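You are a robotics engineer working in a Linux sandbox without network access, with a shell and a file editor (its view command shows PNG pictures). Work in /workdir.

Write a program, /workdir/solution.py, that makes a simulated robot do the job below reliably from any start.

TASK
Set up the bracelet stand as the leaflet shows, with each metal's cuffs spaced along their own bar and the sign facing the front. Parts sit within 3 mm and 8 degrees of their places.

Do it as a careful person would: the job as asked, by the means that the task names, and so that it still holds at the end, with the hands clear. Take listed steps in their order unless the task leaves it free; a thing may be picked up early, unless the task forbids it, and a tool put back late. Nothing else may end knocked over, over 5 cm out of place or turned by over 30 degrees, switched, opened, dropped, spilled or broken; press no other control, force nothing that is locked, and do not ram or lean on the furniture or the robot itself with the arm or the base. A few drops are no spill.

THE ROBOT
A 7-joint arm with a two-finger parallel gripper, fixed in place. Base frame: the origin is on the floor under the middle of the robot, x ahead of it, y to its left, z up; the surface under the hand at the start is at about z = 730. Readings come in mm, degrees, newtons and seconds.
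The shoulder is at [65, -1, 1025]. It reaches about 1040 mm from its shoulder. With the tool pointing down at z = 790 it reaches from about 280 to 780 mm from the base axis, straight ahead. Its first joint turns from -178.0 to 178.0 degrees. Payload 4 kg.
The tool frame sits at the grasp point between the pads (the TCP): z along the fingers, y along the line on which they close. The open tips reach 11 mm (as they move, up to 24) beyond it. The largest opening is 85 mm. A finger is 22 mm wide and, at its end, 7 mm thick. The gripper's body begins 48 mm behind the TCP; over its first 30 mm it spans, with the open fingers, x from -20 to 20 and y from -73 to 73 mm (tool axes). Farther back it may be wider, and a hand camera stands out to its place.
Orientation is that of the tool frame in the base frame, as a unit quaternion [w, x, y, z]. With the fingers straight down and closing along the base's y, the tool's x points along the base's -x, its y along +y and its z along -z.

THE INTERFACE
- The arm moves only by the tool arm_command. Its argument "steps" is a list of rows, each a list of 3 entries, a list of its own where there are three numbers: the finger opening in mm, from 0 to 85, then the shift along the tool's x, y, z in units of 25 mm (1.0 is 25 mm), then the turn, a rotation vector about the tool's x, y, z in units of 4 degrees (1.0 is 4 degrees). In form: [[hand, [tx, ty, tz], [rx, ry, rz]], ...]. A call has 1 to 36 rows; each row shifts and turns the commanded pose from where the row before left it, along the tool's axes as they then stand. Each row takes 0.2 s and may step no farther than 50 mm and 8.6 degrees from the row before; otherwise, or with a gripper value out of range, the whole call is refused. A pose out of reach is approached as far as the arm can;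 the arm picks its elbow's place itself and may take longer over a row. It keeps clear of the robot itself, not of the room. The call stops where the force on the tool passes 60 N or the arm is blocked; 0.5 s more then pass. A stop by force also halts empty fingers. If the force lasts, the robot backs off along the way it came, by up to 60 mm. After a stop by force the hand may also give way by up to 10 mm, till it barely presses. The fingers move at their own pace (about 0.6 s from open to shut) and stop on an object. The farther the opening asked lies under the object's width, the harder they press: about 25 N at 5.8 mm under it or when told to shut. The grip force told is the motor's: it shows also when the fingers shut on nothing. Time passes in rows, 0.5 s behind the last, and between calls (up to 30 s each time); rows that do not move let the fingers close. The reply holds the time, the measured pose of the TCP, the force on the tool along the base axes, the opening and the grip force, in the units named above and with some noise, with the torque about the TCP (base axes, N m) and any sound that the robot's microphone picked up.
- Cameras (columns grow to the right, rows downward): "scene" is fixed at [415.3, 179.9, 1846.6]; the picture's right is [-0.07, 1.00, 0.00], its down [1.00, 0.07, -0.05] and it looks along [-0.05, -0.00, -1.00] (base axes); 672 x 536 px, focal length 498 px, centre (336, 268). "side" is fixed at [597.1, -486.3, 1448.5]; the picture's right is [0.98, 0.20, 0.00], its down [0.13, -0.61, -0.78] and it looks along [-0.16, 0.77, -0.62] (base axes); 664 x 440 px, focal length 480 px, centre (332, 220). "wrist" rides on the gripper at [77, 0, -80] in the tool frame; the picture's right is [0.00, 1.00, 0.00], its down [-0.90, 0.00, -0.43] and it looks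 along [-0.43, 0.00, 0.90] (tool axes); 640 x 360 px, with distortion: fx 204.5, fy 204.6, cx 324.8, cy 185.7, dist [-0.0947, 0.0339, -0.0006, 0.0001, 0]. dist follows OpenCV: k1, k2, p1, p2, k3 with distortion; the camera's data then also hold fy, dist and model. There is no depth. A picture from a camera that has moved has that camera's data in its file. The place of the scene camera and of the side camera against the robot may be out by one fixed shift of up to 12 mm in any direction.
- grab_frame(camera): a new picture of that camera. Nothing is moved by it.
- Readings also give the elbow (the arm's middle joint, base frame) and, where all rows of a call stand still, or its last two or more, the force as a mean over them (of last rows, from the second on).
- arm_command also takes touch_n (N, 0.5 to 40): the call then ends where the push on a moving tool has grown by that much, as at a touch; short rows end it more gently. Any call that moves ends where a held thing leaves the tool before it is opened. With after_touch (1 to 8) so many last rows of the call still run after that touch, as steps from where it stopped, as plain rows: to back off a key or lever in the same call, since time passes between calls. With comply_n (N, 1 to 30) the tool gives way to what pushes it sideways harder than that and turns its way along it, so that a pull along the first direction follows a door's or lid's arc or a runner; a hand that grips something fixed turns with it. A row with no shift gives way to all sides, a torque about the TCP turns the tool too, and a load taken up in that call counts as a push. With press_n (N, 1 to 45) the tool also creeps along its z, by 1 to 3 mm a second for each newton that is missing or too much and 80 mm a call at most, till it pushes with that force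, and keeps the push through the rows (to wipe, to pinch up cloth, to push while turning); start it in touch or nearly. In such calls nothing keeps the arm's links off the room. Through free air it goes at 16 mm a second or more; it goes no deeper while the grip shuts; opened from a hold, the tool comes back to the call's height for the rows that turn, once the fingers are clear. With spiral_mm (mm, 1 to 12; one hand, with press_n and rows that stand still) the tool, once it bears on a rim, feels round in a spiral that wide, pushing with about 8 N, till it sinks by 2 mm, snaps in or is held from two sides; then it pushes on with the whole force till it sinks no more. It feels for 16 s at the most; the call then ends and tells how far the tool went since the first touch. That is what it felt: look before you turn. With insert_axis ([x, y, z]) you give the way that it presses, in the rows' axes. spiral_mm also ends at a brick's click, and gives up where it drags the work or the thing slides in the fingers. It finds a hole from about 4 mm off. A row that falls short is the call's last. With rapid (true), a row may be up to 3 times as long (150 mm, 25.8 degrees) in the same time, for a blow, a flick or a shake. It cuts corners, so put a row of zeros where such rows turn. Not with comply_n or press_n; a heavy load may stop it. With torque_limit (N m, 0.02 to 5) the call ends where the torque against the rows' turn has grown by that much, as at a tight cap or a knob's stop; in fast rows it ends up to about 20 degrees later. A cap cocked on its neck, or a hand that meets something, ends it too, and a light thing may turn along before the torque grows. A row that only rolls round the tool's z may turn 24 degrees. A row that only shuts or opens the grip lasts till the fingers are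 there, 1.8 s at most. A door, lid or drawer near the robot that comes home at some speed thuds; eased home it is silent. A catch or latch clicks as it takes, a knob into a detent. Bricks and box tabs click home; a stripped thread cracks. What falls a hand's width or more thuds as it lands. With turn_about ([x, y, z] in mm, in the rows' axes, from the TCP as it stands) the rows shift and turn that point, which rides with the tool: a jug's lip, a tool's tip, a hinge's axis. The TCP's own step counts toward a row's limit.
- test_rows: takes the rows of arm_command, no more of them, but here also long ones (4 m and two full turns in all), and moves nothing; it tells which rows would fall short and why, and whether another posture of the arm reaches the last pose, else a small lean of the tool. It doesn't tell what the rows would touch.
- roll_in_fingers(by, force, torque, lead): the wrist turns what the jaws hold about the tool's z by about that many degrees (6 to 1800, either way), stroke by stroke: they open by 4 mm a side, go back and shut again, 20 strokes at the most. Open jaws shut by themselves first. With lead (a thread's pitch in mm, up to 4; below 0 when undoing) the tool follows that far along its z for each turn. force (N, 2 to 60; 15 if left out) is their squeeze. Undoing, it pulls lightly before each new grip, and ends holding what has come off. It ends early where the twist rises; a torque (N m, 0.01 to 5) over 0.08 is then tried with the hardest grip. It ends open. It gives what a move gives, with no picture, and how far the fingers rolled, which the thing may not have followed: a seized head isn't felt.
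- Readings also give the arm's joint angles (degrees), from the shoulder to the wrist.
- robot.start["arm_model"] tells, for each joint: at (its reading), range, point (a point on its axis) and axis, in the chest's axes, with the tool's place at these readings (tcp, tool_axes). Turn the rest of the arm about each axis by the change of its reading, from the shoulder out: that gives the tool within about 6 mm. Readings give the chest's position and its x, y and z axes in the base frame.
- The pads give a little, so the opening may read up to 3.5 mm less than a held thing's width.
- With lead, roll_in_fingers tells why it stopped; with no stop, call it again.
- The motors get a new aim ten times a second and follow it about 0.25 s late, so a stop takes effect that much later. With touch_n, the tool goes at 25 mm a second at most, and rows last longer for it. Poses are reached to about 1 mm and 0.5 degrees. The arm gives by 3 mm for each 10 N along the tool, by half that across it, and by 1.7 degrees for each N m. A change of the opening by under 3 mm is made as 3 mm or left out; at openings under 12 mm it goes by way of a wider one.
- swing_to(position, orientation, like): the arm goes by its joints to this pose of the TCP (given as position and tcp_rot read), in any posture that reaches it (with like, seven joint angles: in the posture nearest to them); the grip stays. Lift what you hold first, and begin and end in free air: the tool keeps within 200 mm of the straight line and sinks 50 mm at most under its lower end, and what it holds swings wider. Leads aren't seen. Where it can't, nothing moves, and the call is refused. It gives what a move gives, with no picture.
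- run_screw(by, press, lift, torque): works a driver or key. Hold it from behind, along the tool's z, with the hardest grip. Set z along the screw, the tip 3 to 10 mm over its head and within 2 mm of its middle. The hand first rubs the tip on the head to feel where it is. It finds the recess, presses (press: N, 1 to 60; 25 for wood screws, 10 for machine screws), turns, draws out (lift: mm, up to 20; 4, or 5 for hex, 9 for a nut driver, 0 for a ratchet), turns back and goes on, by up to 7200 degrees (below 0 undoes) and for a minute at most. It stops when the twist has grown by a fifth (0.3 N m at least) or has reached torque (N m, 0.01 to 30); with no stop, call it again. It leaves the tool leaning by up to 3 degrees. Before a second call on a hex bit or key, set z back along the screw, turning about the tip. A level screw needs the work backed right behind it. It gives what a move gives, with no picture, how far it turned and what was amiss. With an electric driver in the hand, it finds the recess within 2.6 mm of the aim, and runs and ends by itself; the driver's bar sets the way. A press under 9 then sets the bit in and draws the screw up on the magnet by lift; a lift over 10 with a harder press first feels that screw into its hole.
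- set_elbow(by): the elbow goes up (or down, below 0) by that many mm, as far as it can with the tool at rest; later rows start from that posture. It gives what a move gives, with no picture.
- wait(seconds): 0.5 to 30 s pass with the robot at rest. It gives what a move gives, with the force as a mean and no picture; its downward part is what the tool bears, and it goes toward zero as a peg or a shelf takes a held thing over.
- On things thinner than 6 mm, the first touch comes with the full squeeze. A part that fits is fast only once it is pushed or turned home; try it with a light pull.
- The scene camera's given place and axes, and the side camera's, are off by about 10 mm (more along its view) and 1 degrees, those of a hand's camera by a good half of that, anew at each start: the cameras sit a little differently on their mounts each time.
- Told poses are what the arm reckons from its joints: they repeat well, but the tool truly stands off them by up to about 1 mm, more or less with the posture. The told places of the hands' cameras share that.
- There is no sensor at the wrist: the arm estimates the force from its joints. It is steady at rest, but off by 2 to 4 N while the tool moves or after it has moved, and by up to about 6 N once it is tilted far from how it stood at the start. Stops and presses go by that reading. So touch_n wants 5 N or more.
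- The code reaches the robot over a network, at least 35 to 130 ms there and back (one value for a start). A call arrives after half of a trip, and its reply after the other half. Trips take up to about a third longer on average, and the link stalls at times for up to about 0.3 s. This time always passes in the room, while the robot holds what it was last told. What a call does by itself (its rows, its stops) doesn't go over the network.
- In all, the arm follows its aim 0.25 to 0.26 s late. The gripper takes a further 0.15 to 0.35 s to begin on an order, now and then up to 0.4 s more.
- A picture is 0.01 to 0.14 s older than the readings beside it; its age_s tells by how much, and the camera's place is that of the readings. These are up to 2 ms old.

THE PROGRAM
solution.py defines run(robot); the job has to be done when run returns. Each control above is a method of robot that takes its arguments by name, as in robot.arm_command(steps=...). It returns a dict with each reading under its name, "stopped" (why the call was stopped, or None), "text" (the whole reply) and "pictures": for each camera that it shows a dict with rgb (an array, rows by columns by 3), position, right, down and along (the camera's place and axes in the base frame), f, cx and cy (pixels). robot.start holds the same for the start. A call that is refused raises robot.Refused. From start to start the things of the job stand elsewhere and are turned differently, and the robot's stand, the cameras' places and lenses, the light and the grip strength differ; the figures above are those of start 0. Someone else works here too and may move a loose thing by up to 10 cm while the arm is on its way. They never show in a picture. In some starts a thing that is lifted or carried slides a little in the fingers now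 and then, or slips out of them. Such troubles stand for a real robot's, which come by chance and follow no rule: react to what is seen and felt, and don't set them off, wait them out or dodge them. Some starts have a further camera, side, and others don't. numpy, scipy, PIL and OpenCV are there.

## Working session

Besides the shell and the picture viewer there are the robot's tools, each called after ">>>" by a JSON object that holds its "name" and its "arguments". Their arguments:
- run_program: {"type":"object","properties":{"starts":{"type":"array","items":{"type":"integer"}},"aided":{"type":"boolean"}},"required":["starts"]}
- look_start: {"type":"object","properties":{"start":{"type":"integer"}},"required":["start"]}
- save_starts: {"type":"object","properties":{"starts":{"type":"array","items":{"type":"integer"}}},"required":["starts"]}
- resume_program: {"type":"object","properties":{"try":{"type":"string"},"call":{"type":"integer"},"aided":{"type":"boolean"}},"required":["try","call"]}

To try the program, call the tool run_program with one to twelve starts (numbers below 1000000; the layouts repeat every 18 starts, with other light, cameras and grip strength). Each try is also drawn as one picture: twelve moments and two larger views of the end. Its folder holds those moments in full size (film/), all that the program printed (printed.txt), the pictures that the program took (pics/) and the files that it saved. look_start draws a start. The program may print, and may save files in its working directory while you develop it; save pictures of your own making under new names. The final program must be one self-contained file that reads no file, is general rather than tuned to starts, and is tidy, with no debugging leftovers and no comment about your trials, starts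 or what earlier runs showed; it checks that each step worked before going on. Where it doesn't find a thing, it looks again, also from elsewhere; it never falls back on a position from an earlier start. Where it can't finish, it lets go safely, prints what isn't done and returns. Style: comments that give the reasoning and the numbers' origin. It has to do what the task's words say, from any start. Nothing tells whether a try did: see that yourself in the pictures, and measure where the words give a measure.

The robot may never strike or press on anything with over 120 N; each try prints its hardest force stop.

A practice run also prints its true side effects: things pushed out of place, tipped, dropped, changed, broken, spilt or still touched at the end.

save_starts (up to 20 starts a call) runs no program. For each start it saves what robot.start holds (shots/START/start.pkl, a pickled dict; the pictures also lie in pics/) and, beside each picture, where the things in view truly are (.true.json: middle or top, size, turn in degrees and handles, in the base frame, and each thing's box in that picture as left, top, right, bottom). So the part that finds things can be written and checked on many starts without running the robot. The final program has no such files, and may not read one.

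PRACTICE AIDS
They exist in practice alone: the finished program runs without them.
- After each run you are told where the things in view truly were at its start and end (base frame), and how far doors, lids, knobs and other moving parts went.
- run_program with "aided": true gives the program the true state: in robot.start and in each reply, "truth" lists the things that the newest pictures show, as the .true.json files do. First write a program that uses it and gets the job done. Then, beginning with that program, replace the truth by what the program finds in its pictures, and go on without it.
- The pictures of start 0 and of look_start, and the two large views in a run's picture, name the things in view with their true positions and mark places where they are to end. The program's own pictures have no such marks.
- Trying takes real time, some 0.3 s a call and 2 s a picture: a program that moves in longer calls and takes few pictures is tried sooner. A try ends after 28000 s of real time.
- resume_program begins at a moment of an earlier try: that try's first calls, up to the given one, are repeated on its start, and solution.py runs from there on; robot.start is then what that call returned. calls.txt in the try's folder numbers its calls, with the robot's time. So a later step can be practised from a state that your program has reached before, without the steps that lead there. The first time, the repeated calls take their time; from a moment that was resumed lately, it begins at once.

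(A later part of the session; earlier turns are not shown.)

```bash
cd /workdir && cat src/d_*.py src/e_*.py src/f_*.py
```

```text
# ---------------------------------------------------------------- the arm

class Arm:
    """Kinematics and motion, in the robot's frame."""

    def __init__(self, robot):
        self.robot, self.reading = robot, robot.start
        model = robot.start["arm_model"]
        chest = pose(robot.start["chest position"], np.transpose(robot.start["chest axes"]))
        self.zero, self.limits = np.array(model["at"]), np.array(model["range"])
        self.points = apply(chest, model["point"])
        self.axes = unit(np.array(model["axis"]) @ chest[:3, :3].T)
        axes = Rotation.from_matrix(np.transpose(model["tool_axes"])).as_matrix()
        self.tool_at_zero = chest @ pose(model["tcp"], axes)
        self.wrist_length = np.linalg.norm(self.points[5] - self.tool_at_zero[:3, 3])
        self.tool = pose(robot.start["position"], self.tool_at_zero[:3, :3])
        self.opening = 85

    @property
    def width(self):
        return self.reading["gripper_width"]

    def note(self, reading):
        w, x, y, z = reading["tcp_rot"]
        self.reading = reading
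        self.tool = pose(reading["position"], Rotation.from_quat([x, y, z, w]).as_matrix())

    def forward(self, joints):
        """The tool's pose at these joint angles, and a point and the direction of each axis."""
        T, points, axes = np.eye(4), [], []
        for point, axis, angle in zip(self.points, self.axes, joints - self.zero):
            points.append(apply(T, point))
            axes.append(T[:3, :3] @ axis)
            R = turn(axis, angle)[:3, :3]
            T = T @ pose(point - R @ point, R)
        return T @ self.tool_at_zero, np.array(points), np.array(axes)

    def solve(self, T):
        """Joint angles for T with the elbow up (third joint at zero), limits aside; or None."""
        wrist = apply(T, (0, 0, -self.wrist_length)) - self.points[0]
        swing = np.degrees(np.arctan2(wrist[1], wrist[0]))
        yaw = np.degrees(np.arctan2(T[1, 1], T[0, 1])) + 90
        joints, free = np.array([swing, 30, 0, 90, 0, 60, yaw - swing]), [0, 1, 3, 4, 5, 6]
        for _ in range(25):
            now, points, axes = self.forward(joints)
            spin = cv2.Rodrigues(T[:3, :3] @ now[:3, :3].T)[0].ravel()
            error = np.r_[T[:3, 3] - now[:3, 3], 300 * spin]
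            if np.linalg.norm(error) < 0.05:
                return (joints + 180) % 360 - 180
            J = np.vstack([np.cross(axes, now[:3, 3] - points).T, 300 * axes.T])[:, free]
            step = np.degrees(np.linalg.solve(J.T @ J + 50 * np.eye(6), J.T @ error))
            joints[free] += step * min(1, 25 / np.abs(step).max())
        return None

    def posture(self, T):
        """Joint angles for T if it is reached with room to spare, away from singular postures."""
        joints = self.solve(T)
        if joints is None:
            return None
        low, high = (self.limits + np.outer([10, 10, 0, 0, 60, 6, 15], (1, -1))).T
        low[3], low[5] = 22, 10                      # elbow and wrist stay bent
        return joints if np.all((low <= joints) & (joints <= high)) else None

    def face(self, azimuth):
        """Takes up a plain posture high over the table: elbow up, camera away from the base."""
        for radius, height, tilt in itertools.product((470, 530), (330, 390), (0, 15)):
            T = turn(Z, azimuth) @ shift(radius, 0, TABLE_HEIGHT + height) @ hand_down(0, tilt)
            x, y, z, w = Rotation.from_matrix(T[:3, :3]).as_quat().tolist()
            try:
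                self.note(self.robot.swing_to(position=T[:3, 3].tolist(), orientation=[w, x, y, z],
                                              like=self.solve(T).tolist()))
            except self.robot.Refused:
                continue
            return not self.reading["stopped"]
        return False

    def send(self, poses, **options):
        """One row for each pose. Returns why the arm stopped on the way, or None.

        Rows start from the measured pose, which makes up for the friction that has left the tool
        some tenths of a mm beside its last aim.
        """
        for first in range(0, len(poses), 36):
            path = ([self.tool] + poses)[first:first + 37]
            twists = [to_twist(inverse(a) @ b) for a, b in zip(path, path[1:])]
            rows = [[self.opening, (t[:3] / 25).tolist(), (t[3:] / 4).tolist()] for t in twists]
            self.note(self.robot.arm_command(steps=rows, **options))
            if self.reading["stopped"]:
                break
        return self.reading["stopped"]

    def follow(self, path, step, **options):
        """Goes through the poses of path by up to step mm a row, starting and ending gently."""
        path = [self.tool] + list(path)
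        rows_needed = [max(d / step, a / min(7, step / 4), 1e-6)
                       for d, a in (apart(a, b) for a, b in zip(path, path[1:]))]
        marks = np.r_[0, np.cumsum(rows_needed)]
        ramp = 3 if step > 12 else 1
        count = next(n for n in itertools.count(1)
                     if sum(min(k + 1, n - k, ramp) for k in range(n)) >= marks[-1] * ramp)
        speeds = np.array([min(k + 1, count - k, ramp) for k in range(count)], float)
        poses = []
        for mark in np.cumsum(speeds) / speeds.sum() * marks[-1]:
            k = min(np.searchsorted(marks, mark), len(path) - 1) - 1
            poses.append(between(path[k], path[k + 1], (mark - marks[k]) / rows_needed[k]))
        return self.send(poses, **options)

    def raise_elbow(self):
        """Rows that turn the wrist let the elbow drift aside; the plans count on it being up."""
        if abs(self.reading["joint angles"][2]) > 25:
            self.note(self.robot.set_elbow(by=60))

    def set_fingers(self, opening):
        self.opening = float(opening)
        return self.send([self.tool])


# ---------------------------------------------------------------- the bench

class Bench:
    """What is known of the table, and looks and moves in the stand's frame."""

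    def __init__(self, robot):
        self.robot, self.arm = robot, Arm(robot)
        self.told_mount = inverse(self.arm.tool) @ told_pose(robot.start["pictures"]["wrist"])
        self.mount_error = np.eye(4)
        self.frame = self.surveyed_frame = None      # the stand's frame in the robot's
        self.things = []
        self.held = self.in_hand = None              # the part in the fingers, its pose in the tool

    @property
    def tool(self):
        return inverse(self.frame) @ self.arm.tool

    @property
    def mount(self):
        return self.told_mount @ self.mount_error

    def solids(self, but=()):
        """The solids of all loose things whose places are known."""
        if self.held:
            self.held.T = self.tool @ self.in_hand
        return [s for thing in self.things if thing not in but for s in thing.solids()]

    def obstacles(self, but=()):
        return self.solids(but) + FIXTURES.solids + SURROUNDINGS

    # ------------------------------------------------------------ looking

    def picture(self, camera="wrist"):
        picture = self.robot.grab_frame(camera=camera)["pictures"][camera]
        if camera == "wrist":                        # fresher than the reading after the last move
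            self.arm.tool = told_pose(picture) @ inverse(self.told_mount)
        return picture

    def view(self, picture, tool=None):
        """The hand camera's picture in the stand's frame; with tool, the view it would have there."""
        if tool is None:
            tool = inverse(self.frame) @ told_pose(picture) @ inverse(self.told_mount)
        fingers = [s.moved(tool) for s in hand_solids(round(self.arm.width))]
        return View(picture, tool @ self.mount, fingers)

    def look(self):
        """Takes a picture, and sets the frame right for this spot by the fixed things in it.

        The tool truly stands up to 1 mm off its told pose, and differently in each posture.
        """
        picture = self.picture()
        self.frame = self.surveyed_frame
        T = fit(FIXTURES, np.eye(4), [self.view(picture)], self.solids(),
                (0.7, 0.7, 0.7, 0.1, 0.1, 0.1), self.tool, (3, 2, 1.5))[0]
        self.frame = self.surveyed_frame @ T
        return self.view(picture)

    def viewpoint(self, target, distance, yaw, tilt=0):
        """The tool's pose that has the target a little over the picture's middle, off the fingers."""
        T = hand_down(yaw, tilt)
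        return pose(target - apply(T @ self.mount, distance * unit(np.array([0, -0.15, 1])))) @ T

    def calibrate(self, pictures):
        """Finds the frame and the camera's error on its mount together, from the fixed things.

        Each picture may also be off by a shift of its own, the arm's error in that posture.
        Returns the share of the edge points that ended on edges.
        """
        count = len(pictures)
        sigma = np.r_[20, 20, 3, 0.1, 0.1, 3, 8, 8, 8, 1, 1, 1, np.full(3 * count, 0.4)]
        unknown, start = np.zeros(len(sigma)), self.frame
        for reach in (12, 9, 6, 4, 2.5, 1.5, 1.5):
            gains, offsets, seen = [], [], 0
            for k, picture in enumerate(pictures):
                view = self.view(picture)
                view.camera = shift(*-unknown[12 + 3 * k:15 + 3 * k]) @ view.camera
                rows = view.outline(FIXTURES, np.eye(4))
                rows = rows[view.unhidden(rows[:, :3], self.solids() + FIXTURES.solids)]
                found, offset, gain = view.match(rows, reach)
                points, gain = rows[found, :3], gain[found]
                gains.append(np.hstack([twist_gain(points, gain, np.eye(4)),
                                        -twist_gain(points, gain, view.camera),
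                                        np.kron(np.eye(count)[k], gain)]))
                offsets.append(offset[found])
                seen += len(rows)
            offsets = np.concatenate(offsets)
            unknown += robust_step(np.vstack(gains), offsets, sigma, unknown, reach)
            self.frame = self.surveyed_frame = start @ from_twist(unknown[:6])
            self.mount_error = from_twist(unknown[6:12])
        return np.sum(np.abs(offsets) < 1) / max(seen, 1)

    # ------------------------------------------------------------ moving

    def posture(self, T):
        return self.arm.posture(self.frame @ T)

    def room(self, poses, opening, obstacles, load=(), spacing=8):
        """The least clearance of the hand, and of the points that it carries, at these poses."""
        points = np.vstack([hand_skin(round(opening), spacing), *load])
        return min(clearance(apply(T, points), obstacles) for T in poses)

    def move(self, path, step, touch=None):
        """Goes through the poses of path; with touch (N), returns whether it met something."""
        options = {"touch_n": touch} if touch else {}
        stopped = self.arm.follow([self.frame @ T for T in path], step, **options)
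        if stopped and self.held and "left the tool" in stopped:
            raise Trouble(f"the {self.held.name} slipped out of the fingers")
        if stopped and not touch:
            raise Trouble(f"the arm stopped on its way: {stopped}")
        return bool(stopped)

    def raised(self, T, height):
        """T lifted to that height, or as near it as the arm reaches, and the joint angles there."""
        lift = max(height - T[2, 3], 0)
        for less in np.arange(0, lift, 15):
            joints = self.posture(up(lift - less) @ T)
            if joints is not None:
                return up(lift - less) @ T, joints
        return T, self.arm.solve(self.frame @ T)

    def route(self, goal):
        """Straight up, across and straight down to goal: the lowest such way that is clear.

        The way across is even in the joint angles, so the wrist never turns the wrong way round.
        """
        load = [apply(self.in_hand, self.held.shape.skin)] if self.held else []
        obstacles, opening = self.obstacles([self.held]), max(self.arm.width, self.arm.opening)
        best = (5, None)                             # less room than 5 mm is no way at all
        for height in range(int(min(self.tool[2, 3], goal[2, 3])), 420, 15):
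            (a, joints_a), (b, joints_b) = self.raised(self.tool, height), self.raised(goal, height)
            if joints_a is None or joints_b is None:
                break
            count = 2 + int(np.dot(apart(a, b), (1, 3)) / 20)
            across = [inverse(self.frame) @ self.arm.forward(joints)[0]
                      for joints in np.linspace(joints_a, joints_b, count)[1:-1]]
            room = self.room([a, b], opening, obstacles, load)
            if room > best[0]:
                room = min(room, self.room([a, *across], opening, obstacles, load))
            if room > best[0]:
                best = (room, [a, *across, b, goal])
            if room >= 15:                           # covers the corners that the arm cuts
                break
        if best[1] is None:
            raise Trouble("there is no clear way for the hand")
        return best[1]

    def travel(self, goal):
        """Takes the hand to goal, with a halt over the start and over the goal."""
        lifted, *across, _ = self.route(goal)
        step = 30 if self.held else 45
        if apart(lifted, self.tool)[0] > 3:
            self.move([lifted], step)
        self.move(across, step)
        if apart(goal, self.tool)[0] > 3:
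            self.move([goal], step)
        self.arm.raise_elbow()

    def visit(self, viewpoints):
        """Travels to the first of the viewpoints that is in reach and clear; tells if there was one."""
        obstacles = self.obstacles()
        for T in viewpoints:
            if self.posture(T) is not None and self.room([T, up(40) @ T], self.arm.width, obstacles) > 15:
                self.travel(T)
                return True
        return False
# ---------------------------------------------------------------- the parts

class Thing:
    """Something loose on the table; T is its pose, or None while that is not known."""

    def __init__(self, name, shape, T=None):
        self.name, self.shape, self.T = name, shape, T
        self.cached = (None, [])

    def solids(self):
        if self.cached[0] is not self.T:
            self.cached = (self.T, [] if self.T is None else [s.moved(self.T) for s in self.shape.solids])
        return self.cached[1]


class Part(Thing):
    """A part of the stand. Each kind tells:

    width, opening: how thick it is where gripped, and how far the fingers open around it;
    twins: the turns that it may as well have, in the hand and on the stand;
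    play: how far it may be off along and about its own axes when it is looked at;
    rests: its poses over the ground, for a search;
    grips(): poses of the tool in its frame, the best first;
    way_in(goal, attempt): its poses from over its place to where it is let go.
    """
    twins, rests = HALF_TURN, ()
    push = 8                                         # N, at which its way in is given up
    snug = 0                                         # mm of room that its place lacks for any grip
    overlook = 55                                    # mm over the grip, the part shows past the tips

    def __init__(self, name, T=None):
        super().__init__(name, self.shape, T)
        self.goal = None

    def slack(self, T):
        """How far it may be off along and about its axes, when it is about at T."""
        return self.play if T[2, 2] > np.cos(np.radians(12)) else (2, 2, 2, 6, 6, 6)

    def alike(self):
        """The poses that are as good as its own."""
        return [self.T @ twin for twin in self.twins]

    def pinch(self, tips, yaw, tilt=0):
        return pose(tips) @ hand_down(yaw, tilt) @ up(-tip_reach(self.width))


def corner_first(goal, corner, leans):
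    """The way of a tenon into a slot in the board that has only half a mm to spare on each side.

    The part leans, so that one corner of the tenon is lowest. That corner dips in 2 mm short of
    the slot's corner and slides there, a little too far: the arm gives, and the slot's walls set
    the place. Then the part comes upright about that corner.
    """
    sx, sy = np.sign(corner[:2])
    mouth = up(-goal[2, 3]) @ goal

    def at(share, aside, depth):
        lean = turn(Y, sx * leans[0] * share) @ turn(X, -sy * leans[1] * share)
        return mouth @ shift(corner[0] + sx * aside, corner[1] + sy * aside, -depth) @ lean @ pose(-np.array(corner))

    return [at(1, -2, -28), at(1, -2, -5), at(1, -2, 2), at(1, 1.2, 2.5), at(0, 0.8, 3.5), at(0, 0, 4.5)]


CORNERS = ((1, -1), (-1, 1), (-1, -1), (1, 1))


class Side(Part):
    shape, width, opening = SIDE, 9, 22
    twins, play, overlook, push = (np.eye(4),), (1.5, 1.5, 1, 1, 1, 1), 72, 22

    def grips(self):
        # On the middle step, near over the centre of mass; the high step passes under the palm.
        return [self.pinch((0, 12, 76), yaw, tilt) for tilt in (0, 10, -10, 20, -20) for yaw in (90, -90)]

    def way_in(self, goal, attempt):
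        sx, sy = CORNERS[attempt % 4]
        return corner_first(goal, (4.5 * sx, 60 * sy, -TAB_DEPTH), (6, 3)) + [goal]


class Bar(Part):
    shape, width, opening = BAR, 2 * BAR_RADIUS, 38
    twins, play = BAR.twins, (3, 3, 0.5, 6, 0.3, 2)

    def grips(self):
        # Off the middle towards the camera, which then has the near end in view.
        return [self.pinch((along, 0, -6), 0, tilt) for tilt in (0, 10, -10, 20, -20)
                for along in (25, 50, 0, -50)]

    def way_in(self, goal, attempt):
        # The notches' chamfers lead it in across; lengthwise the velvet has 1.5 mm to spare.
        aside = shift((0, 1.5, -1.5, 3, -3)[attempt % 5], 0, 0)
        return [aside @ up(height) @ goal for height in (45, 20, 0.3)]


class Cuff(Part):
    shape, width, opening = CUFF, CUFF_WIDTH, 25
    twins, play, snug, overlook = (np.eye(4),), (3, 0.3, 0.3, 0.5, 2, 4), 2, 62
    wall = CUFF_RADIUS * np.array([heading(90, angle) for angle in range(-30, 211, 6)])

    def grips(self):
        # Edge to edge on the front of the arc: over the top the fingers would meet the bar.
        return [self.pinch((0, -26 + 0.45 * min(tilt, 0), -8 - 0.25 * abs(tilt)), 90, tilt)
                for tilt in (0, 5, -5, 10, -10, 15, 20, 25, 30)]

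    def way_in(self, goal, attempt):
        # The gap passes the bar with 3 mm to spare on either side.
        aside = shift(0, (0, 2.5, -2.5, 5, -5)[attempt % 5], 0)
        return [aside @ up(74) @ goal, aside @ up(57) @ goal, aside @ up(22) @ goal,
                up(12) @ goal, up(0.3) @ goal]


class Post(Part):
    shape, width, opening = POST, 16.6, 36
    twins, play, overlook, push = POST.twins, (3, 3, 0.5, 0.5, 0.5, 0.01), 66, 22
    rests = (up(PEG_DEPTH),)

    def grips(self):
        return [self.pinch((0, 0, 14 + 0.2 * abs(tilt)), yaw, tilt)
                for tilt in (0, 15, -15, 30, -30) for yaw in (0, 15, -15, 30, -30, 45)]

    def way_in(self, goal, attempt):
        # The peg may be turned by 4 degrees at most; later attempts try to either side.
        sx, sy = CORNERS[attempt % 4]
        turned = goal @ turn(Z, (0, 4, -4, 8, -8)[attempt % 5])
        return corner_first(turned, (6.9 * sx, 6.9 * sy, -PEG_DEPTH), (6, 6)) + [turned]


class Ring(Part):
    shape, width, opening = RING, 22, 34
    twins, play = [turn(Z, angle) for angle in range(0, 360, 15)], (3, 3, 0.3, 0.3, 0.3, 0.01)
    wall = 11 * np.array([heading(angle) for angle in range(0, 360, 10)])
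    # Flat, leaning on an edge of the mat or board, or on its rim.
    rests = [up(4)] + [up(11 * np.sin(np.radians(tilt)) + 4 * np.cos(np.radians(tilt)))
                       @ turn(Z, yaw) @ turn(Y, tilt) for tilt, yaws in ((40, (0, 90, 180, 270)),
                                                                         (90, (0, 45, 90, 135)))
                       for yaw in yaws]

    def alike(self):
        lean = np.cross(Z, self.T[:3, 2])
        if np.linalg.norm(lean) < 0.2:
            return [pose(self.T[:3, 3]) @ twin for twin in self.twins]
        # A leaning ring is taken across its level diameter.
        y = unit(lean)
        return [pose(self.T[:3, 3], np.column_stack([np.cross(y, self.T[:3, 2]), y, self.T[:3, 2]])) @ twin
                @ flip for twin in HALF_TURN for flip in self.shape.twins]

    def grips(self):
        # The lowest corner of the tips stays 1.5 mm over the ground.
        return [self.pinch((0.2 * tilt + aside, 0, 11 * np.sin(np.radians(abs(tilt))) - 2.5), 0, tilt)
                for aside in (0, -6, 6) for tilt in (0, 10, -10, 18, -18, 26, -26, 34, -34)]

    def way_in(self, goal, attempt):
        return [up(height - goal[2, 3]) @ goal for height in (85, 68)] + [up(0.5) @ goal]


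class Sign(Part):
    shape, width, opening = SIGN, 6, 13
    twins, play, push = (np.eye(4),), (1.5, 1, 1, 1.5, 0.5, 1), 22

    def grips(self):
        # By its top edge, between two cuffs: the copper cuffs hang only 10 mm behind it.
        return [half @ self.pinch((along + 0.5 * tilt, 0, 42 - 7 + 0.1 * abs(tilt)), 0, tilt)
                for tilt in (0, 4, -4, 8, -8, 12, -12, 16, -16) for along in (27.5, -27.5) for half in HALF_TURN]

    def way_in(self, goal, attempt):
        # Any deeper the knuckles would meet the front bar, so it drops the rest when let go.
        return corner_first(goal, (70 * CORNERS[attempt % 2][0], -3, 0), (2, 3))
```

```bash
cd /workdir && cat src/g_*.py src/h_*.py
```

```text
# ---------------------------------------------------------------- finding things

WORK_AREA = (-530, 595, -180, 405)                   # u and v: the table, as far back as the arm reaches


def near_views(bench, target, distance, yaw, tilt):
    """Viewpoints onto target, those most like the one asked for first."""
    choices = itertools.product(range(-180, 180, 15), range(-30, 50, 10), (0, 30, 60))
    for by, new_tilt, farther in sorted(choices, key=lambda c: abs(c[0]) / 2 + abs(c[1] - tilt) + c[2] / 2):
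        yield bench.viewpoint(target, distance + farther, yaw + by, new_tilt)


def find_stand(bench):
    """Sets the frame to some mm. Returns a picture from high over the base board."""
    arm, pictures = bench.arm, bench.robot.start["pictures"]
    frame = find_mat(pictures.values())
    azimuth = np.degrees(np.arctan2(arm.tool[1, 3], arm.tool[0, 3]))
    if not any(arm.face(share * azimuth) for share in (1, 0.7, 0.3)):
        raise Trouble("the arm does not get into its working posture")
    for azimuth in (0, 45, 0, -45):
        if frame is None and arm.face(azimuth):      # the arm may have hidden the mat: look past it
            frame = find_mat([bench.picture(camera) for camera in pictures])
    if frame is None:
        raise Trouble("the mat with the kit is not to be seen")
    bench.frame = bench.surveyed_frame = frame
    bench.visit(near_views(bench, BOARD[0], 430, 90, 0))
    picture = bench.picture()
    closer = find_mat([picture])
    if closer is not None and apart(closer, frame)[0] < 60:
        bench.frame = bench.surveyed_frame = closer
    return picture


def tour(bench, shift_by=0):
    """Pictures of the whole work area. They differ widely in direction, which is what tells the
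    camera's error on its mount from an error in the stand's place."""
    pictures = []
    for u, v, yaw, tilt in ((-240, 30, 90, 0), (-90, 150, 170, -10), (-20, -60, 180, -20),
                            (110, 170, 90, 30), (340, 170, 45, 20), (440, 20, 45, 25),
                            (250, -70, 0, -10)):
        if bench.visit(near_views(bench, (u + shift_by, v, MAT_Z), 270, yaw + shift_by, tilt)):
            pictures.append(bench.picture())
    return pictures


def refit(bench, part, views, T=None, slack=None):
    """Fits the part, from T or where it is thought to be. Returns the pose and how well it fits."""
    others = bench.solids([part]) + FIXTURES.solids
    T, share, seen = fit(part.shape, part.T if T is None else T, views, others, slack or part.slack(part.T))
    return T, share * min(1, seen / 15)


def can_rest(part, T, others):
    """Whether the pose is free of other things and, if it leans, has something to lean on."""
    points = apply(T, np.vstack([part.shape.skin, [0, 0, 0]]))
    room, levels = clearance(points, others), ground(points[:, 0], points[:, 1])
    leans = np.abs(T[2, :3]).max() < np.cos(np.radians(15))
    return room > -2 and (not leans or room < 2 or np.ptp(levels) > 0)


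def candidates(bench, part, views, area):
    """Poses in the area that fit the part's shape, with their scores, the best first."""
    others = bench.solids([part]) + FIXTURES.solids[2:]      # all but mat and board
    for view in views:
        view.explain(others)
    found = []
    for T in scan(part.shape, part.rests, views, area, 2.5, 18):
        close = nearest(views, T[:3, 3], 4)
        T = fit(part.shape, T, close, others + FIXTURES.solids[:2], part.slack(T), reaches=(3, 2, 1.5))[0]
        if can_rest(part, T, others):
            found.append((T, likeness(part.shape, T, close, others)[0]))
    found.sort(key=lambda result: -result[1])
    return [(T, score) for k, (T, score) in enumerate(found)
            if all(apart(T, better)[0] > 15 for better, _ in found[:k])]


def find_leaflet(bench, leaflet, views):
    for view in views:
        view.explain(bench.solids([leaflet]))
    rests = [up(6) @ turn(Z, yaw) for yaw in range(-20, 21, 4)]
    fits = [fit(LEAFLET, T, views, [], (20, 20, 1, 1, 0.2, 4), reaches=(9, 6, 4, 2.5))
            for T in scan(LEAFLET, rests, views, (-90, 135, 200, 380), 4, 6)]
    return max(fits, key=lambda result: result[1], default=(None, 0, 0))[:2]


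def tint(bench, part, views):
    """Logs of red over green and of green over blue on the part's outer wall, highlights aside."""
    points, colours = apply(part.T, part.wall), [np.zeros((0, 3))]
    outwards = unit(points - part.T[:3, 3])
    for view in nearest(views, part.T[:3, 3], 4):
        facing = (unit(view.eye - points) * outwards).sum(axis=1) > 0.35
        shown = points[facing & view.unhidden(points, bench.solids())]
        if len(shown):
            colours.append(sample(view.image, view.project(shown)[0]) + 4)
    colours = np.vstack(colours)
    colours = colours[colours.max(axis=1) < 250]
    if len(colours) < 5:
        raise Trouble(f"the colour of the {part.name} cannot be made out")
    return np.median(np.log(colours[:, :2] / colours[:, 1:]), axis=0)


def low_views(bench, target, avoid):
    """Viewpoints that see target from 25 degrees over the table, from other sides than avoid."""
    for distance, tilt, yaw in itertools.product((130, 160, 200, 250), (-35, -25, -15), range(0, 360, 15)):
        T = hand_down(yaw, tilt)
        T = pose(target + distance * heading(yaw, 25) - (T @ bench.mount)[:3, 3]) @ T
        eye = (T @ bench.mount)[:3, 3]
        if all(unit(eye - target) @ unit(other - target) < 0.85 for other in avoid) and not any(
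                solid.hides(target[None], eye, 10)[0] for solid in bench.obstacles(bench.things)[2:-3]
                + [s for thing in bench.things if apart(thing.T, pose(target))[0] > 20 for s in thing.solids()]):
            yield T


def turn_of_peg(bench, post):
    """Fits the post's square peg, which shows under the flange only from low down."""
    views = []
    bench.arm.opening = 85
    for _ in range(2):
        if bench.visit(low_views(bench, post.T[:3, 3] - 7 * Z, [view.eye for view in views])):
            views.append(bench.look())
    others = bench.solids([post]) + FIXTURES.solids
    T, share = refit(bench, post, views)
    fits = [fit(PEG, T @ turn(Z, yaw), views, others + [s.moved(T) for s in POST.solids[1:]],
                (0.2, 0.2, 0.2, 0.1, 0.1, 6), reaches=(2.5, 1.5, 1.5)) for yaw in range(0, 90, 10)]
    log('peg', len(views), share, [(round(to_twist(f[0])[5] % 90, 1), round(f[1], 2), f[2]) for f in fits])  # DBG
    best = max(fits, key=lambda result: result[1])[0]
    post.T = pose(T[:3, 3], best[:3, :3])
    return share
# ---------------------------------------------------------------- choosing a grip

def room_along(bench, poses, opening, obstacles):
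    """The hand's clearance at the poses, less a little for a far-turned wrist; None if out of reach."""
    if min(-T[2, 2] for T in poses) < 0.55:          # the hand never leans by more than 57 degrees
        return None
    for T in poses[::-1]:
        joints = bench.posture(T)
        if joints is None:
            return None
    return min(bench.room(poses, opening, obstacles, spacing=4), AMPLE_ROOM + 1) - abs(joints[6]) / 200


AMPLE_ROOM, LEAST_ROOM = 4, -1.5


def best_of(choices):
    """The (room, choice) with the most room, or (None, None)."""
    return max((c for c in choices if c[0] is not None), key=lambda c: c[0], default=(None, None))


def choose_goal(bench, part, grip, goals):
    """The room and the goal, out of goals and their twins, that suit this grip best."""
    obstacles = bench.obstacles([part])
    return best_of((room_along(bench, [T @ grip for T in part.way_in(goal @ twin, 0)], part.opening,
                               obstacles), goal @ twin) for goal in goals for twin in part.twins)


def choose_grip(bench, part, goal):
    """The first of the part's grips with ample room at both ends, else the one with the most.

    Returns the room, and the part's pose as the twin that the grip is meant for, the grip, the goal.
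    """
    obstacles, choices = bench.obstacles([part]), []
    for grip in part.grips():
        # The tips come close to the ground by design, so the lowest pose is checked 3 mm up.
        at_pick, T = best_of((room_along(bench, [up(h) @ T @ grip for h in (3, 20, part.overlook)],
                                         part.opening, obstacles), T) for T in part.alike())
        if at_pick is None or at_pick < max([LEAST_ROOM] + [room for room, _ in choices]):
            continue
        at_goal, end = choose_goal(bench, part, grip, [goal])
        if at_goal is not None and at_goal > LEAST_ROOM:
            choices.append((min(at_pick, at_goal + part.snug), (T, grip, end)))
            if choices[-1][0] > AMPLE_ROOM:
                break
    return best_of(choices)
```

```bash
cd /workdir && cat src/i_*.py x_run.py dbg.py off.py x_drop.py t12.py
```

```text
# ---------------------------------------------------------------- taking and setting a part

def relocate(bench, part):
    raise Trouble(f"the {part.name} is not where it was")


def fit_in_hand(bench, view):
    """The held part's pose in the tool as the view shows it. The pads leave it three ways to slide."""
    part, tool = bench.held, bench.tool
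    T, share, seen = fit(part.shape, tool @ bench.in_hand, [view], bench.solids([part]) + FIXTURES.solids,
                         (3, 0.3, 3, 0.4, 4, 0.4), inverse(bench.in_hand))
    log('  in hand', to_twist(inverse(tool) @ T @ inverse(bench.in_hand)), round(share, 2), seen, bench.arm.width)  # DBG
    return inverse(tool) @ T, share


def fetch(bench, part, goal):
    """Takes the part and lifts it. Returns the twin of goal that suits the grip."""
    arm = bench.arm
    for _ in range(4):
        room, choice = choose_grip(bench, part, goal)
        if choice is None:
            raise Trouble(f"there is no room to grip the {part.name}")
        part.T, grip, end = choice
        arm.opening = part.opening
        bench.travel(up(part.overlook) @ part.T @ grip)
        T, share = refit(bench, part, [bench.look()])
        log(part.name, 'room', round(room, 1), 'at', to_twist(T), 'moved', to_twist(inverse(part.T) @ T), round(share, 2))  # DBG
        if share > 0.6:
            break
        relocate(bench, part)
    else:
        raise Trouble(f"the {part.name} does not keep its place")
    part.T = T
    at = T @ grip
    touched = bench.move([up(part.overlook) @ at, up(8) @ at], 12, touch=8)
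    touched = touched or bench.move([at], 5, touch=8)
    log('  down', touched, to_twist(inverse(at) @ bench.tool), arm.reading['ft_force'], arm.reading['joint angles'])  # DBG
    if touched and bench.tool[2, 3] > at[2, 3] + 2.5:
        bench.move([up(part.overlook) @ at], 12)
        raise Trouble(f"the fingers met something over the {part.name}")
    arm.set_fingers(0)
    if not part.width - 4.5 < arm.width < part.width + 1.5:
        width = arm.width
        arm.set_fingers(part.opening)
        bench.move([up(part.overlook) @ at], 12)
        raise Trouble(f"the fingers closed to {width:.0f} mm on the {part.name}")
    beside = to_twist(inverse(bench.tool) @ at)
    bench.held, bench.in_hand = part, shift(beside[0], 0, beside[2]) @ inverse(grip)
    fit_in_hand(bench, bench.view(bench.picture()))
    bench.move([up(part.overlook) @ at], 15)
    return end


def seat(bench, part, goal):
    """Sets the held part in its place, trying a little differently where it meets the rim."""
    arm = bench.arm
    for attempt in range(5):
        way = part.way_in(goal, attempt)
        bench.travel(way[0] @ inverse(bench.in_hand))
        fit_in_hand(bench, bench.look())
        tools = [T @ inverse(bench.in_hand) for T in way]
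        touched = bench.move(tools[:2], 12, touch=8)
        touched = touched or bench.move(tools[2:], 3, touch=part.push)
        short = bench.tool[2, 3] - tools[-1][2, 3]
        log('  seat', attempt, touched, (bench.tool - tools[-1])[:3, 3], arm.reading['ft_force'], arm.reading['joint angles'])  # DBG
        if short < 2:
            break
        bench.move([up(tools[0][2, 3] - bench.tool[2, 3]) @ bench.tool], 10)
    else:
        raise Trouble(f"the {part.name} does not go into its place")
    arm.set_fingers(part.opening)
    bench.held, part.T = None, goal
    bench.move([up(part.overlook) @ tools[-1]], 15)
    T, share = refit(bench, part, [bench.look()], slack=(2, 2, 2, 2, 2, 2))
    log('  placed', to_twist(inverse(goal) @ T), round(share, 2), arm.reading['clock'])  # DBG


# ---------------------------------------------------------------- the job

def survey(bench):
    """Finds the kit. Returns the leaflet's steps as pairs of a part and its place."""
    sides = [Side("side", shift(*place, -4.5)) for place in SIDE_HOLDERS]
    bars = [Bar("bar", shift(u, 60, -6) @ turn(Z, 90)) for u in (-167, -222, -277)]
    cuffs = [Cuff("cuff", shift(u, v, 17)) for v in RACK_V for u in RACK_PLACES]
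    sign, post = Sign("sign", shift(*SIGN_HOLDER, MAT_Z)), Post("post")
    rings = [Ring("ring"), Ring("ring")]
    leaflet = Thing("leaflet", LEAFLET, shift(50, 230, TABLE_Z))
    bench.things = [*sides, *bars, *cuffs, sign, leaflet]
    pictures = [find_stand(bench)] + tour(bench)
    share = bench.calibrate(pictures)
    views = [bench.view(picture) for picture in pictures]
    leaflet.T = find_leaflet(bench, leaflet, views)[0]
    post.T = candidates(bench, post, views, WORK_AREA)[0][0]
    bench.things.append(post)
    for ring, (T, _) in zip(rings, candidates(bench, rings[0], views, WORK_AREA)):
        ring.T = T
    bench.things += rings
    for part in (*sides, *bars, *cuffs, sign):
        part.T, s = refit(bench, part, nearest(views, part.T[:3, 3], 4))
    cuffs.sort(key=lambda cuff: -tint(bench, cuff, views)[0])
    rings.sort(key=lambda ring: -tint(bench, ring, views)[1])
    log('survey', share, to_twist(bench.frame), to_twist(bench.mount_error))  # DBG
    steps = [(side, shift(s * SLOT_U, 0, 0)) for side, s in zip(sides, (1, -1))]
    steps += [(bar, shift(0, v, floor + BAR_END / 2)) for bar, (v, floor) in zip(bars, NOTCHES)]
    for k in (2, 1, 0):
        v, floor = NOTCHES[k]
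        for cuff, u in zip(sorted(cuffs[3 * k:3 * k + 3], key=lambda cuff: cuff.T[1, 3]), CUFF_PLACES):
            cuff.name = CUFF_METALS[k] + " cuff"
            steps.append((cuff, shift(u, v, floor + BAR_END / 2 + BAR_RADIUS + CUFF_WALL - CUFF_RADIUS)))
    steps.append((post, shift(*HOLE, 0)))
    steps += [(ring, shift(*HOLE, FLANGE_TOP + (k + 0.5) * RING_HEIGHT)) for k, ring in enumerate(rings)]
    return steps + [(sign, shift(0, SIGN_V, -SIGN_DEPTH))]


def run(robot):
    bench = Bench(robot)
    for part, goal in survey(bench):
        try:
            if isinstance(part, Post):
                turn_of_peg(bench, part)
            seat(bench, part, fetch(bench, part, goal))
        except Trouble as trouble:
            print(trouble, part.name, bench.tool[:3, 3].round(), bench.arm.reading['clock'], len(REC.log))
            bench.picture()
            if bench.held or not isinstance(part, (Ring, Cuff)):
                return
LOG=[]
def log(*a):
    LOG.append(f'[{len(REC.log)-1}] '+' '.join(str(x) for x in a))
    open('log.txt','w').write('\n'.join(LOG)+'\n')
_run=run
def run(robot):
    global REC
    REC=Recorder(robot)
    try: _run(REC)
    except Exception: traceback.print_exc(file=__import__('sys').stdout)
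    REC.save()
# ======== practice only
import pickle, time as _time, traceback, copy, os
class Recorder:
    def __init__(s, robot, replay=()):
        s.robot, s.log, s.replay = robot, [], list(replay)
        s.start = robot.start
        if s.replay: s.start = s.replay.pop(0)[2]
        s.log.append(('start', {}, s.start)); s.t0=_time.time()
    def __getattr__(s, name):
        if name == 'Refused': return s.robot.Refused
        def call(**k):
            r = s.replay.pop(0)[2] if s.replay else getattr(s.robot, name)(**k)
            s.log.append((name, k, r))
            return r
        return call
    def save(s):
        out=[]
        for n,k,r in s.log:
            r=dict(r)
            if r.get('pictures'):
                r['pictures']={c:dict(p,rgb=cv2.imencode('.png',p['rgb'])[1]) for c,p in r['pictures'].items()}
            out.append((n,k,r))
        pickle.dump(out,open('log.pkl','wb'))
def load_log(f):
    log=pickle.load(open(f,'rb'))
    for n,k,r in log:
        for p in (r.get('pictures') or {}).values(): p['rgb']=cv2.imdecode(p['rgb'],1)
    return log
np.set_printoptions(precision=2,suppress=True,linewidth=200)
from core import *
exec(open('/workdir/dbg.py').read())
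from mont import mont
import glob,time,sys
def kit():
    sides=[Side('s',shift(*p,-4.5)) for p in SIDE_HOLDERS]
    bars=[Bar('b',shift(u,60,-6)@turn(Z,90)) for u in (-167,-222,-277)]
    cuffs=[Cuff('c',shift(u,v,17)) for v in RACK_V for u in RACK_PLACES]
    return sides+bars+cuffs+[Sign('sign',shift(*SIGN_HOLDER,-18)),Thing('leaflet',LEAFLET,shift(50,230,TABLE_Z))]
def surveyed(i):
    f=sorted(glob.glob(f'/workdir/runs/0[01][90]_start{i}/log.pkl'))[-1]
    log=load_log(f)
    class R: start=log[0][2]
    b=Bench(R); b.things=kit(); pics=[r['pictures']['wrist'] for n,k,r in log if n=='grab_frame']
    b.frame=find_mat(pics[:1]); b.calibrate(pics)
    return b,pics
def overlay(view,items,solids=(),sc=2,crop=None):
    im=cv2.resize(view.picture['rgb'][...,::-1],None,fx=sc,fy=sc,interpolation=cv2.INTER_CUBIC); allp=[]
    for shape,T in items:
        rows=view.outline(shape,T); rows=rows[view.unhidden(rows[:,:3],list(solids)+[s.moved(T) for s in shape.solids])]
        for x,y in (view.project(rows[:,:3])[0]+0.5)*sc-0.5:
            im[int(round(y)),int(round(x))]=(255,0,255)
    if crop is not None:
        c=((view.project(np.array(crop[0],float)[None])[0][0]+0.5)*sc).astype(int); h=crop[1]*sc
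        im=cv2.getRectSubPix(im,(2*h,2*h),(float(c[0]),float(c[1])))
    return im
def restore(run):
    """bench with frame and mount of a run, and its log"""
    log_=load_log(f'/workdir/runs/{run}/log.pkl')
    class R: start=log_[0][2]
    b=Bench(R); b.things=kit()
    l=[x for x in open(f'/workdir/runs/{run}/log.txt') if 'survey' in x][0].split('[')
    F,M=[from_twist(np.array([float(x) for x in s.split(']')[0].split()])) for s in l[2:4]]
    b.frame=b.surveyed_frame=F; b.mount_error=M
    def at(k):
        for n,a,r in log_[:k+1][::-1]:
            if 'gripper_width' in r: b.arm.note(r); break
        class Rb:
            def grab_frame(camera): return log_[k][2]
        b.robot=Rb
        return b.look()
    return b,log_,at
def let_fall(bench, part, goal, rng):
    way=part.way_in(goal,0); path=[bench.tool]+bench.route(way[0]@inverse(bench.in_hand))
    d=np.r_[0,np.cumsum([apart(a,b)[0] for a,b in zip(path,path[1:])])]
    s=rng.uniform(0,d[-1]); k=np.searchsorted(d,s)-1
    end=between(path[k],path[k+1],(s-d[k])/(d[k+1]-d[k]))
    bench.move(path[1:k+1]+[end],30)
    where=(bench.tool@bench.in_hand)[:3,3].round()
    bench.arm.set_fingers(part.opening+10); bench.held=None; part.T=None
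    bench.move([up(30)@bench.tool],30)
    log('dropped',part.name,where)
def _run(robot):
    bench=Bench(robot); steps=survey(bench)
    rng=np.random.default_rng(int(robot.start['pictures']['wrist']['rgb'].sum()))
    early=bench.frame[1,3]>0
    for part,goal in steps:
        try:
            end=fetch(bench,part,goal)
            if (early and isinstance(part,(Side,Bar))) or (not early and not isinstance(part,(Side,Bar))): let_fall(bench,part,end,rng)
            else: seat(bench,part,end)
        except Trouble as t:
            log(t); bench.held=None; part.T=None; bench.arm.opening=85; bench.move([up(80)@bench.tool],30)
        if early and part is steps[4][0]: break
    bench.things=[t for t in bench.things if t.T is not None]; bench.arm.opening=85
    for u,v,yaw,tilt in ((-200,40,90,0),(-100,100,150,0),(0,0,90,20),(150,30,90,0),(330,30,60,10),(100,0,20,-10)):
        if bench.visit(near_views(bench,(u,v,0),330,yaw,tilt)): bench.picture()
from off import *
def turns(axis,leans,step,spins):
    base=turn(np.cross(axis,Z),90)
    out=[]
    for lean in leans:
        n=max(1,int(np.ceil(360*np.sin(np.radians(lean))/step-1e-6)))
        for a in np.arange(n)*360/n:
            for sp in spins: out.append(turn(Z,a)@turn(Y,lean)@turn(Z,sp)@base)
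    return out
for i in map(int,sys.argv[1:]):
    b,pics=surveyed(i); views=[b.view(p) for p in pics]; L,PT,c=pickle.load(open(f'v/s{i}.pkl','rb'))
    t=time.time()
    for v in views: v.explain(b.solids([b.things[-1]]))
    cs=scan(LEAFLET,[turn(Z,y) for y in range(-20,21,2)],views,(-90,270,100),(135,455,115),5,4)
    f=max([fit(LEAFLET,T,views,[],(20,20,3,1,0.2,4),reaches=(9,6,4,2.5)) for T in cs],key=lambda r:r[1])
    print(i,'L',np.round(apart(f[0],L),1),round(f[1],2),round(time.time()-t,1),end=' ')
    b.things[-1].T=L
    for shape,tt,z,truth in ((POST,turns(Z,(0,),12,(0,)),(8,42),[PT]),(RING,turns(Z,(0,35,60,90),40,(0,)),(-24,12),[T for T,_ in c[:2]])):
        t=time.time(); others=b.solids()+FIXTURES.solids[2:]
        for v in views: v.explain(others)
        cs=scan(shape,tt,views,(-530,-180,z[0]),(595,405,z[1]),2.5,40)
        print([T[:3,3].round().astype(int).tolist() for T in cs[:6]] if i in (4,5,12) else "",[[k for k,T in enumerate(cs) if apart(T,G)[0]<8][:1] for G in truth],[round(min(apart(T,G)[0] for T in cs),1) for G in truth],round(time.time()-t,1),end=' ')
        b.things.append(Thing('p',shape,truth[0]))
    print(flush=True)
```

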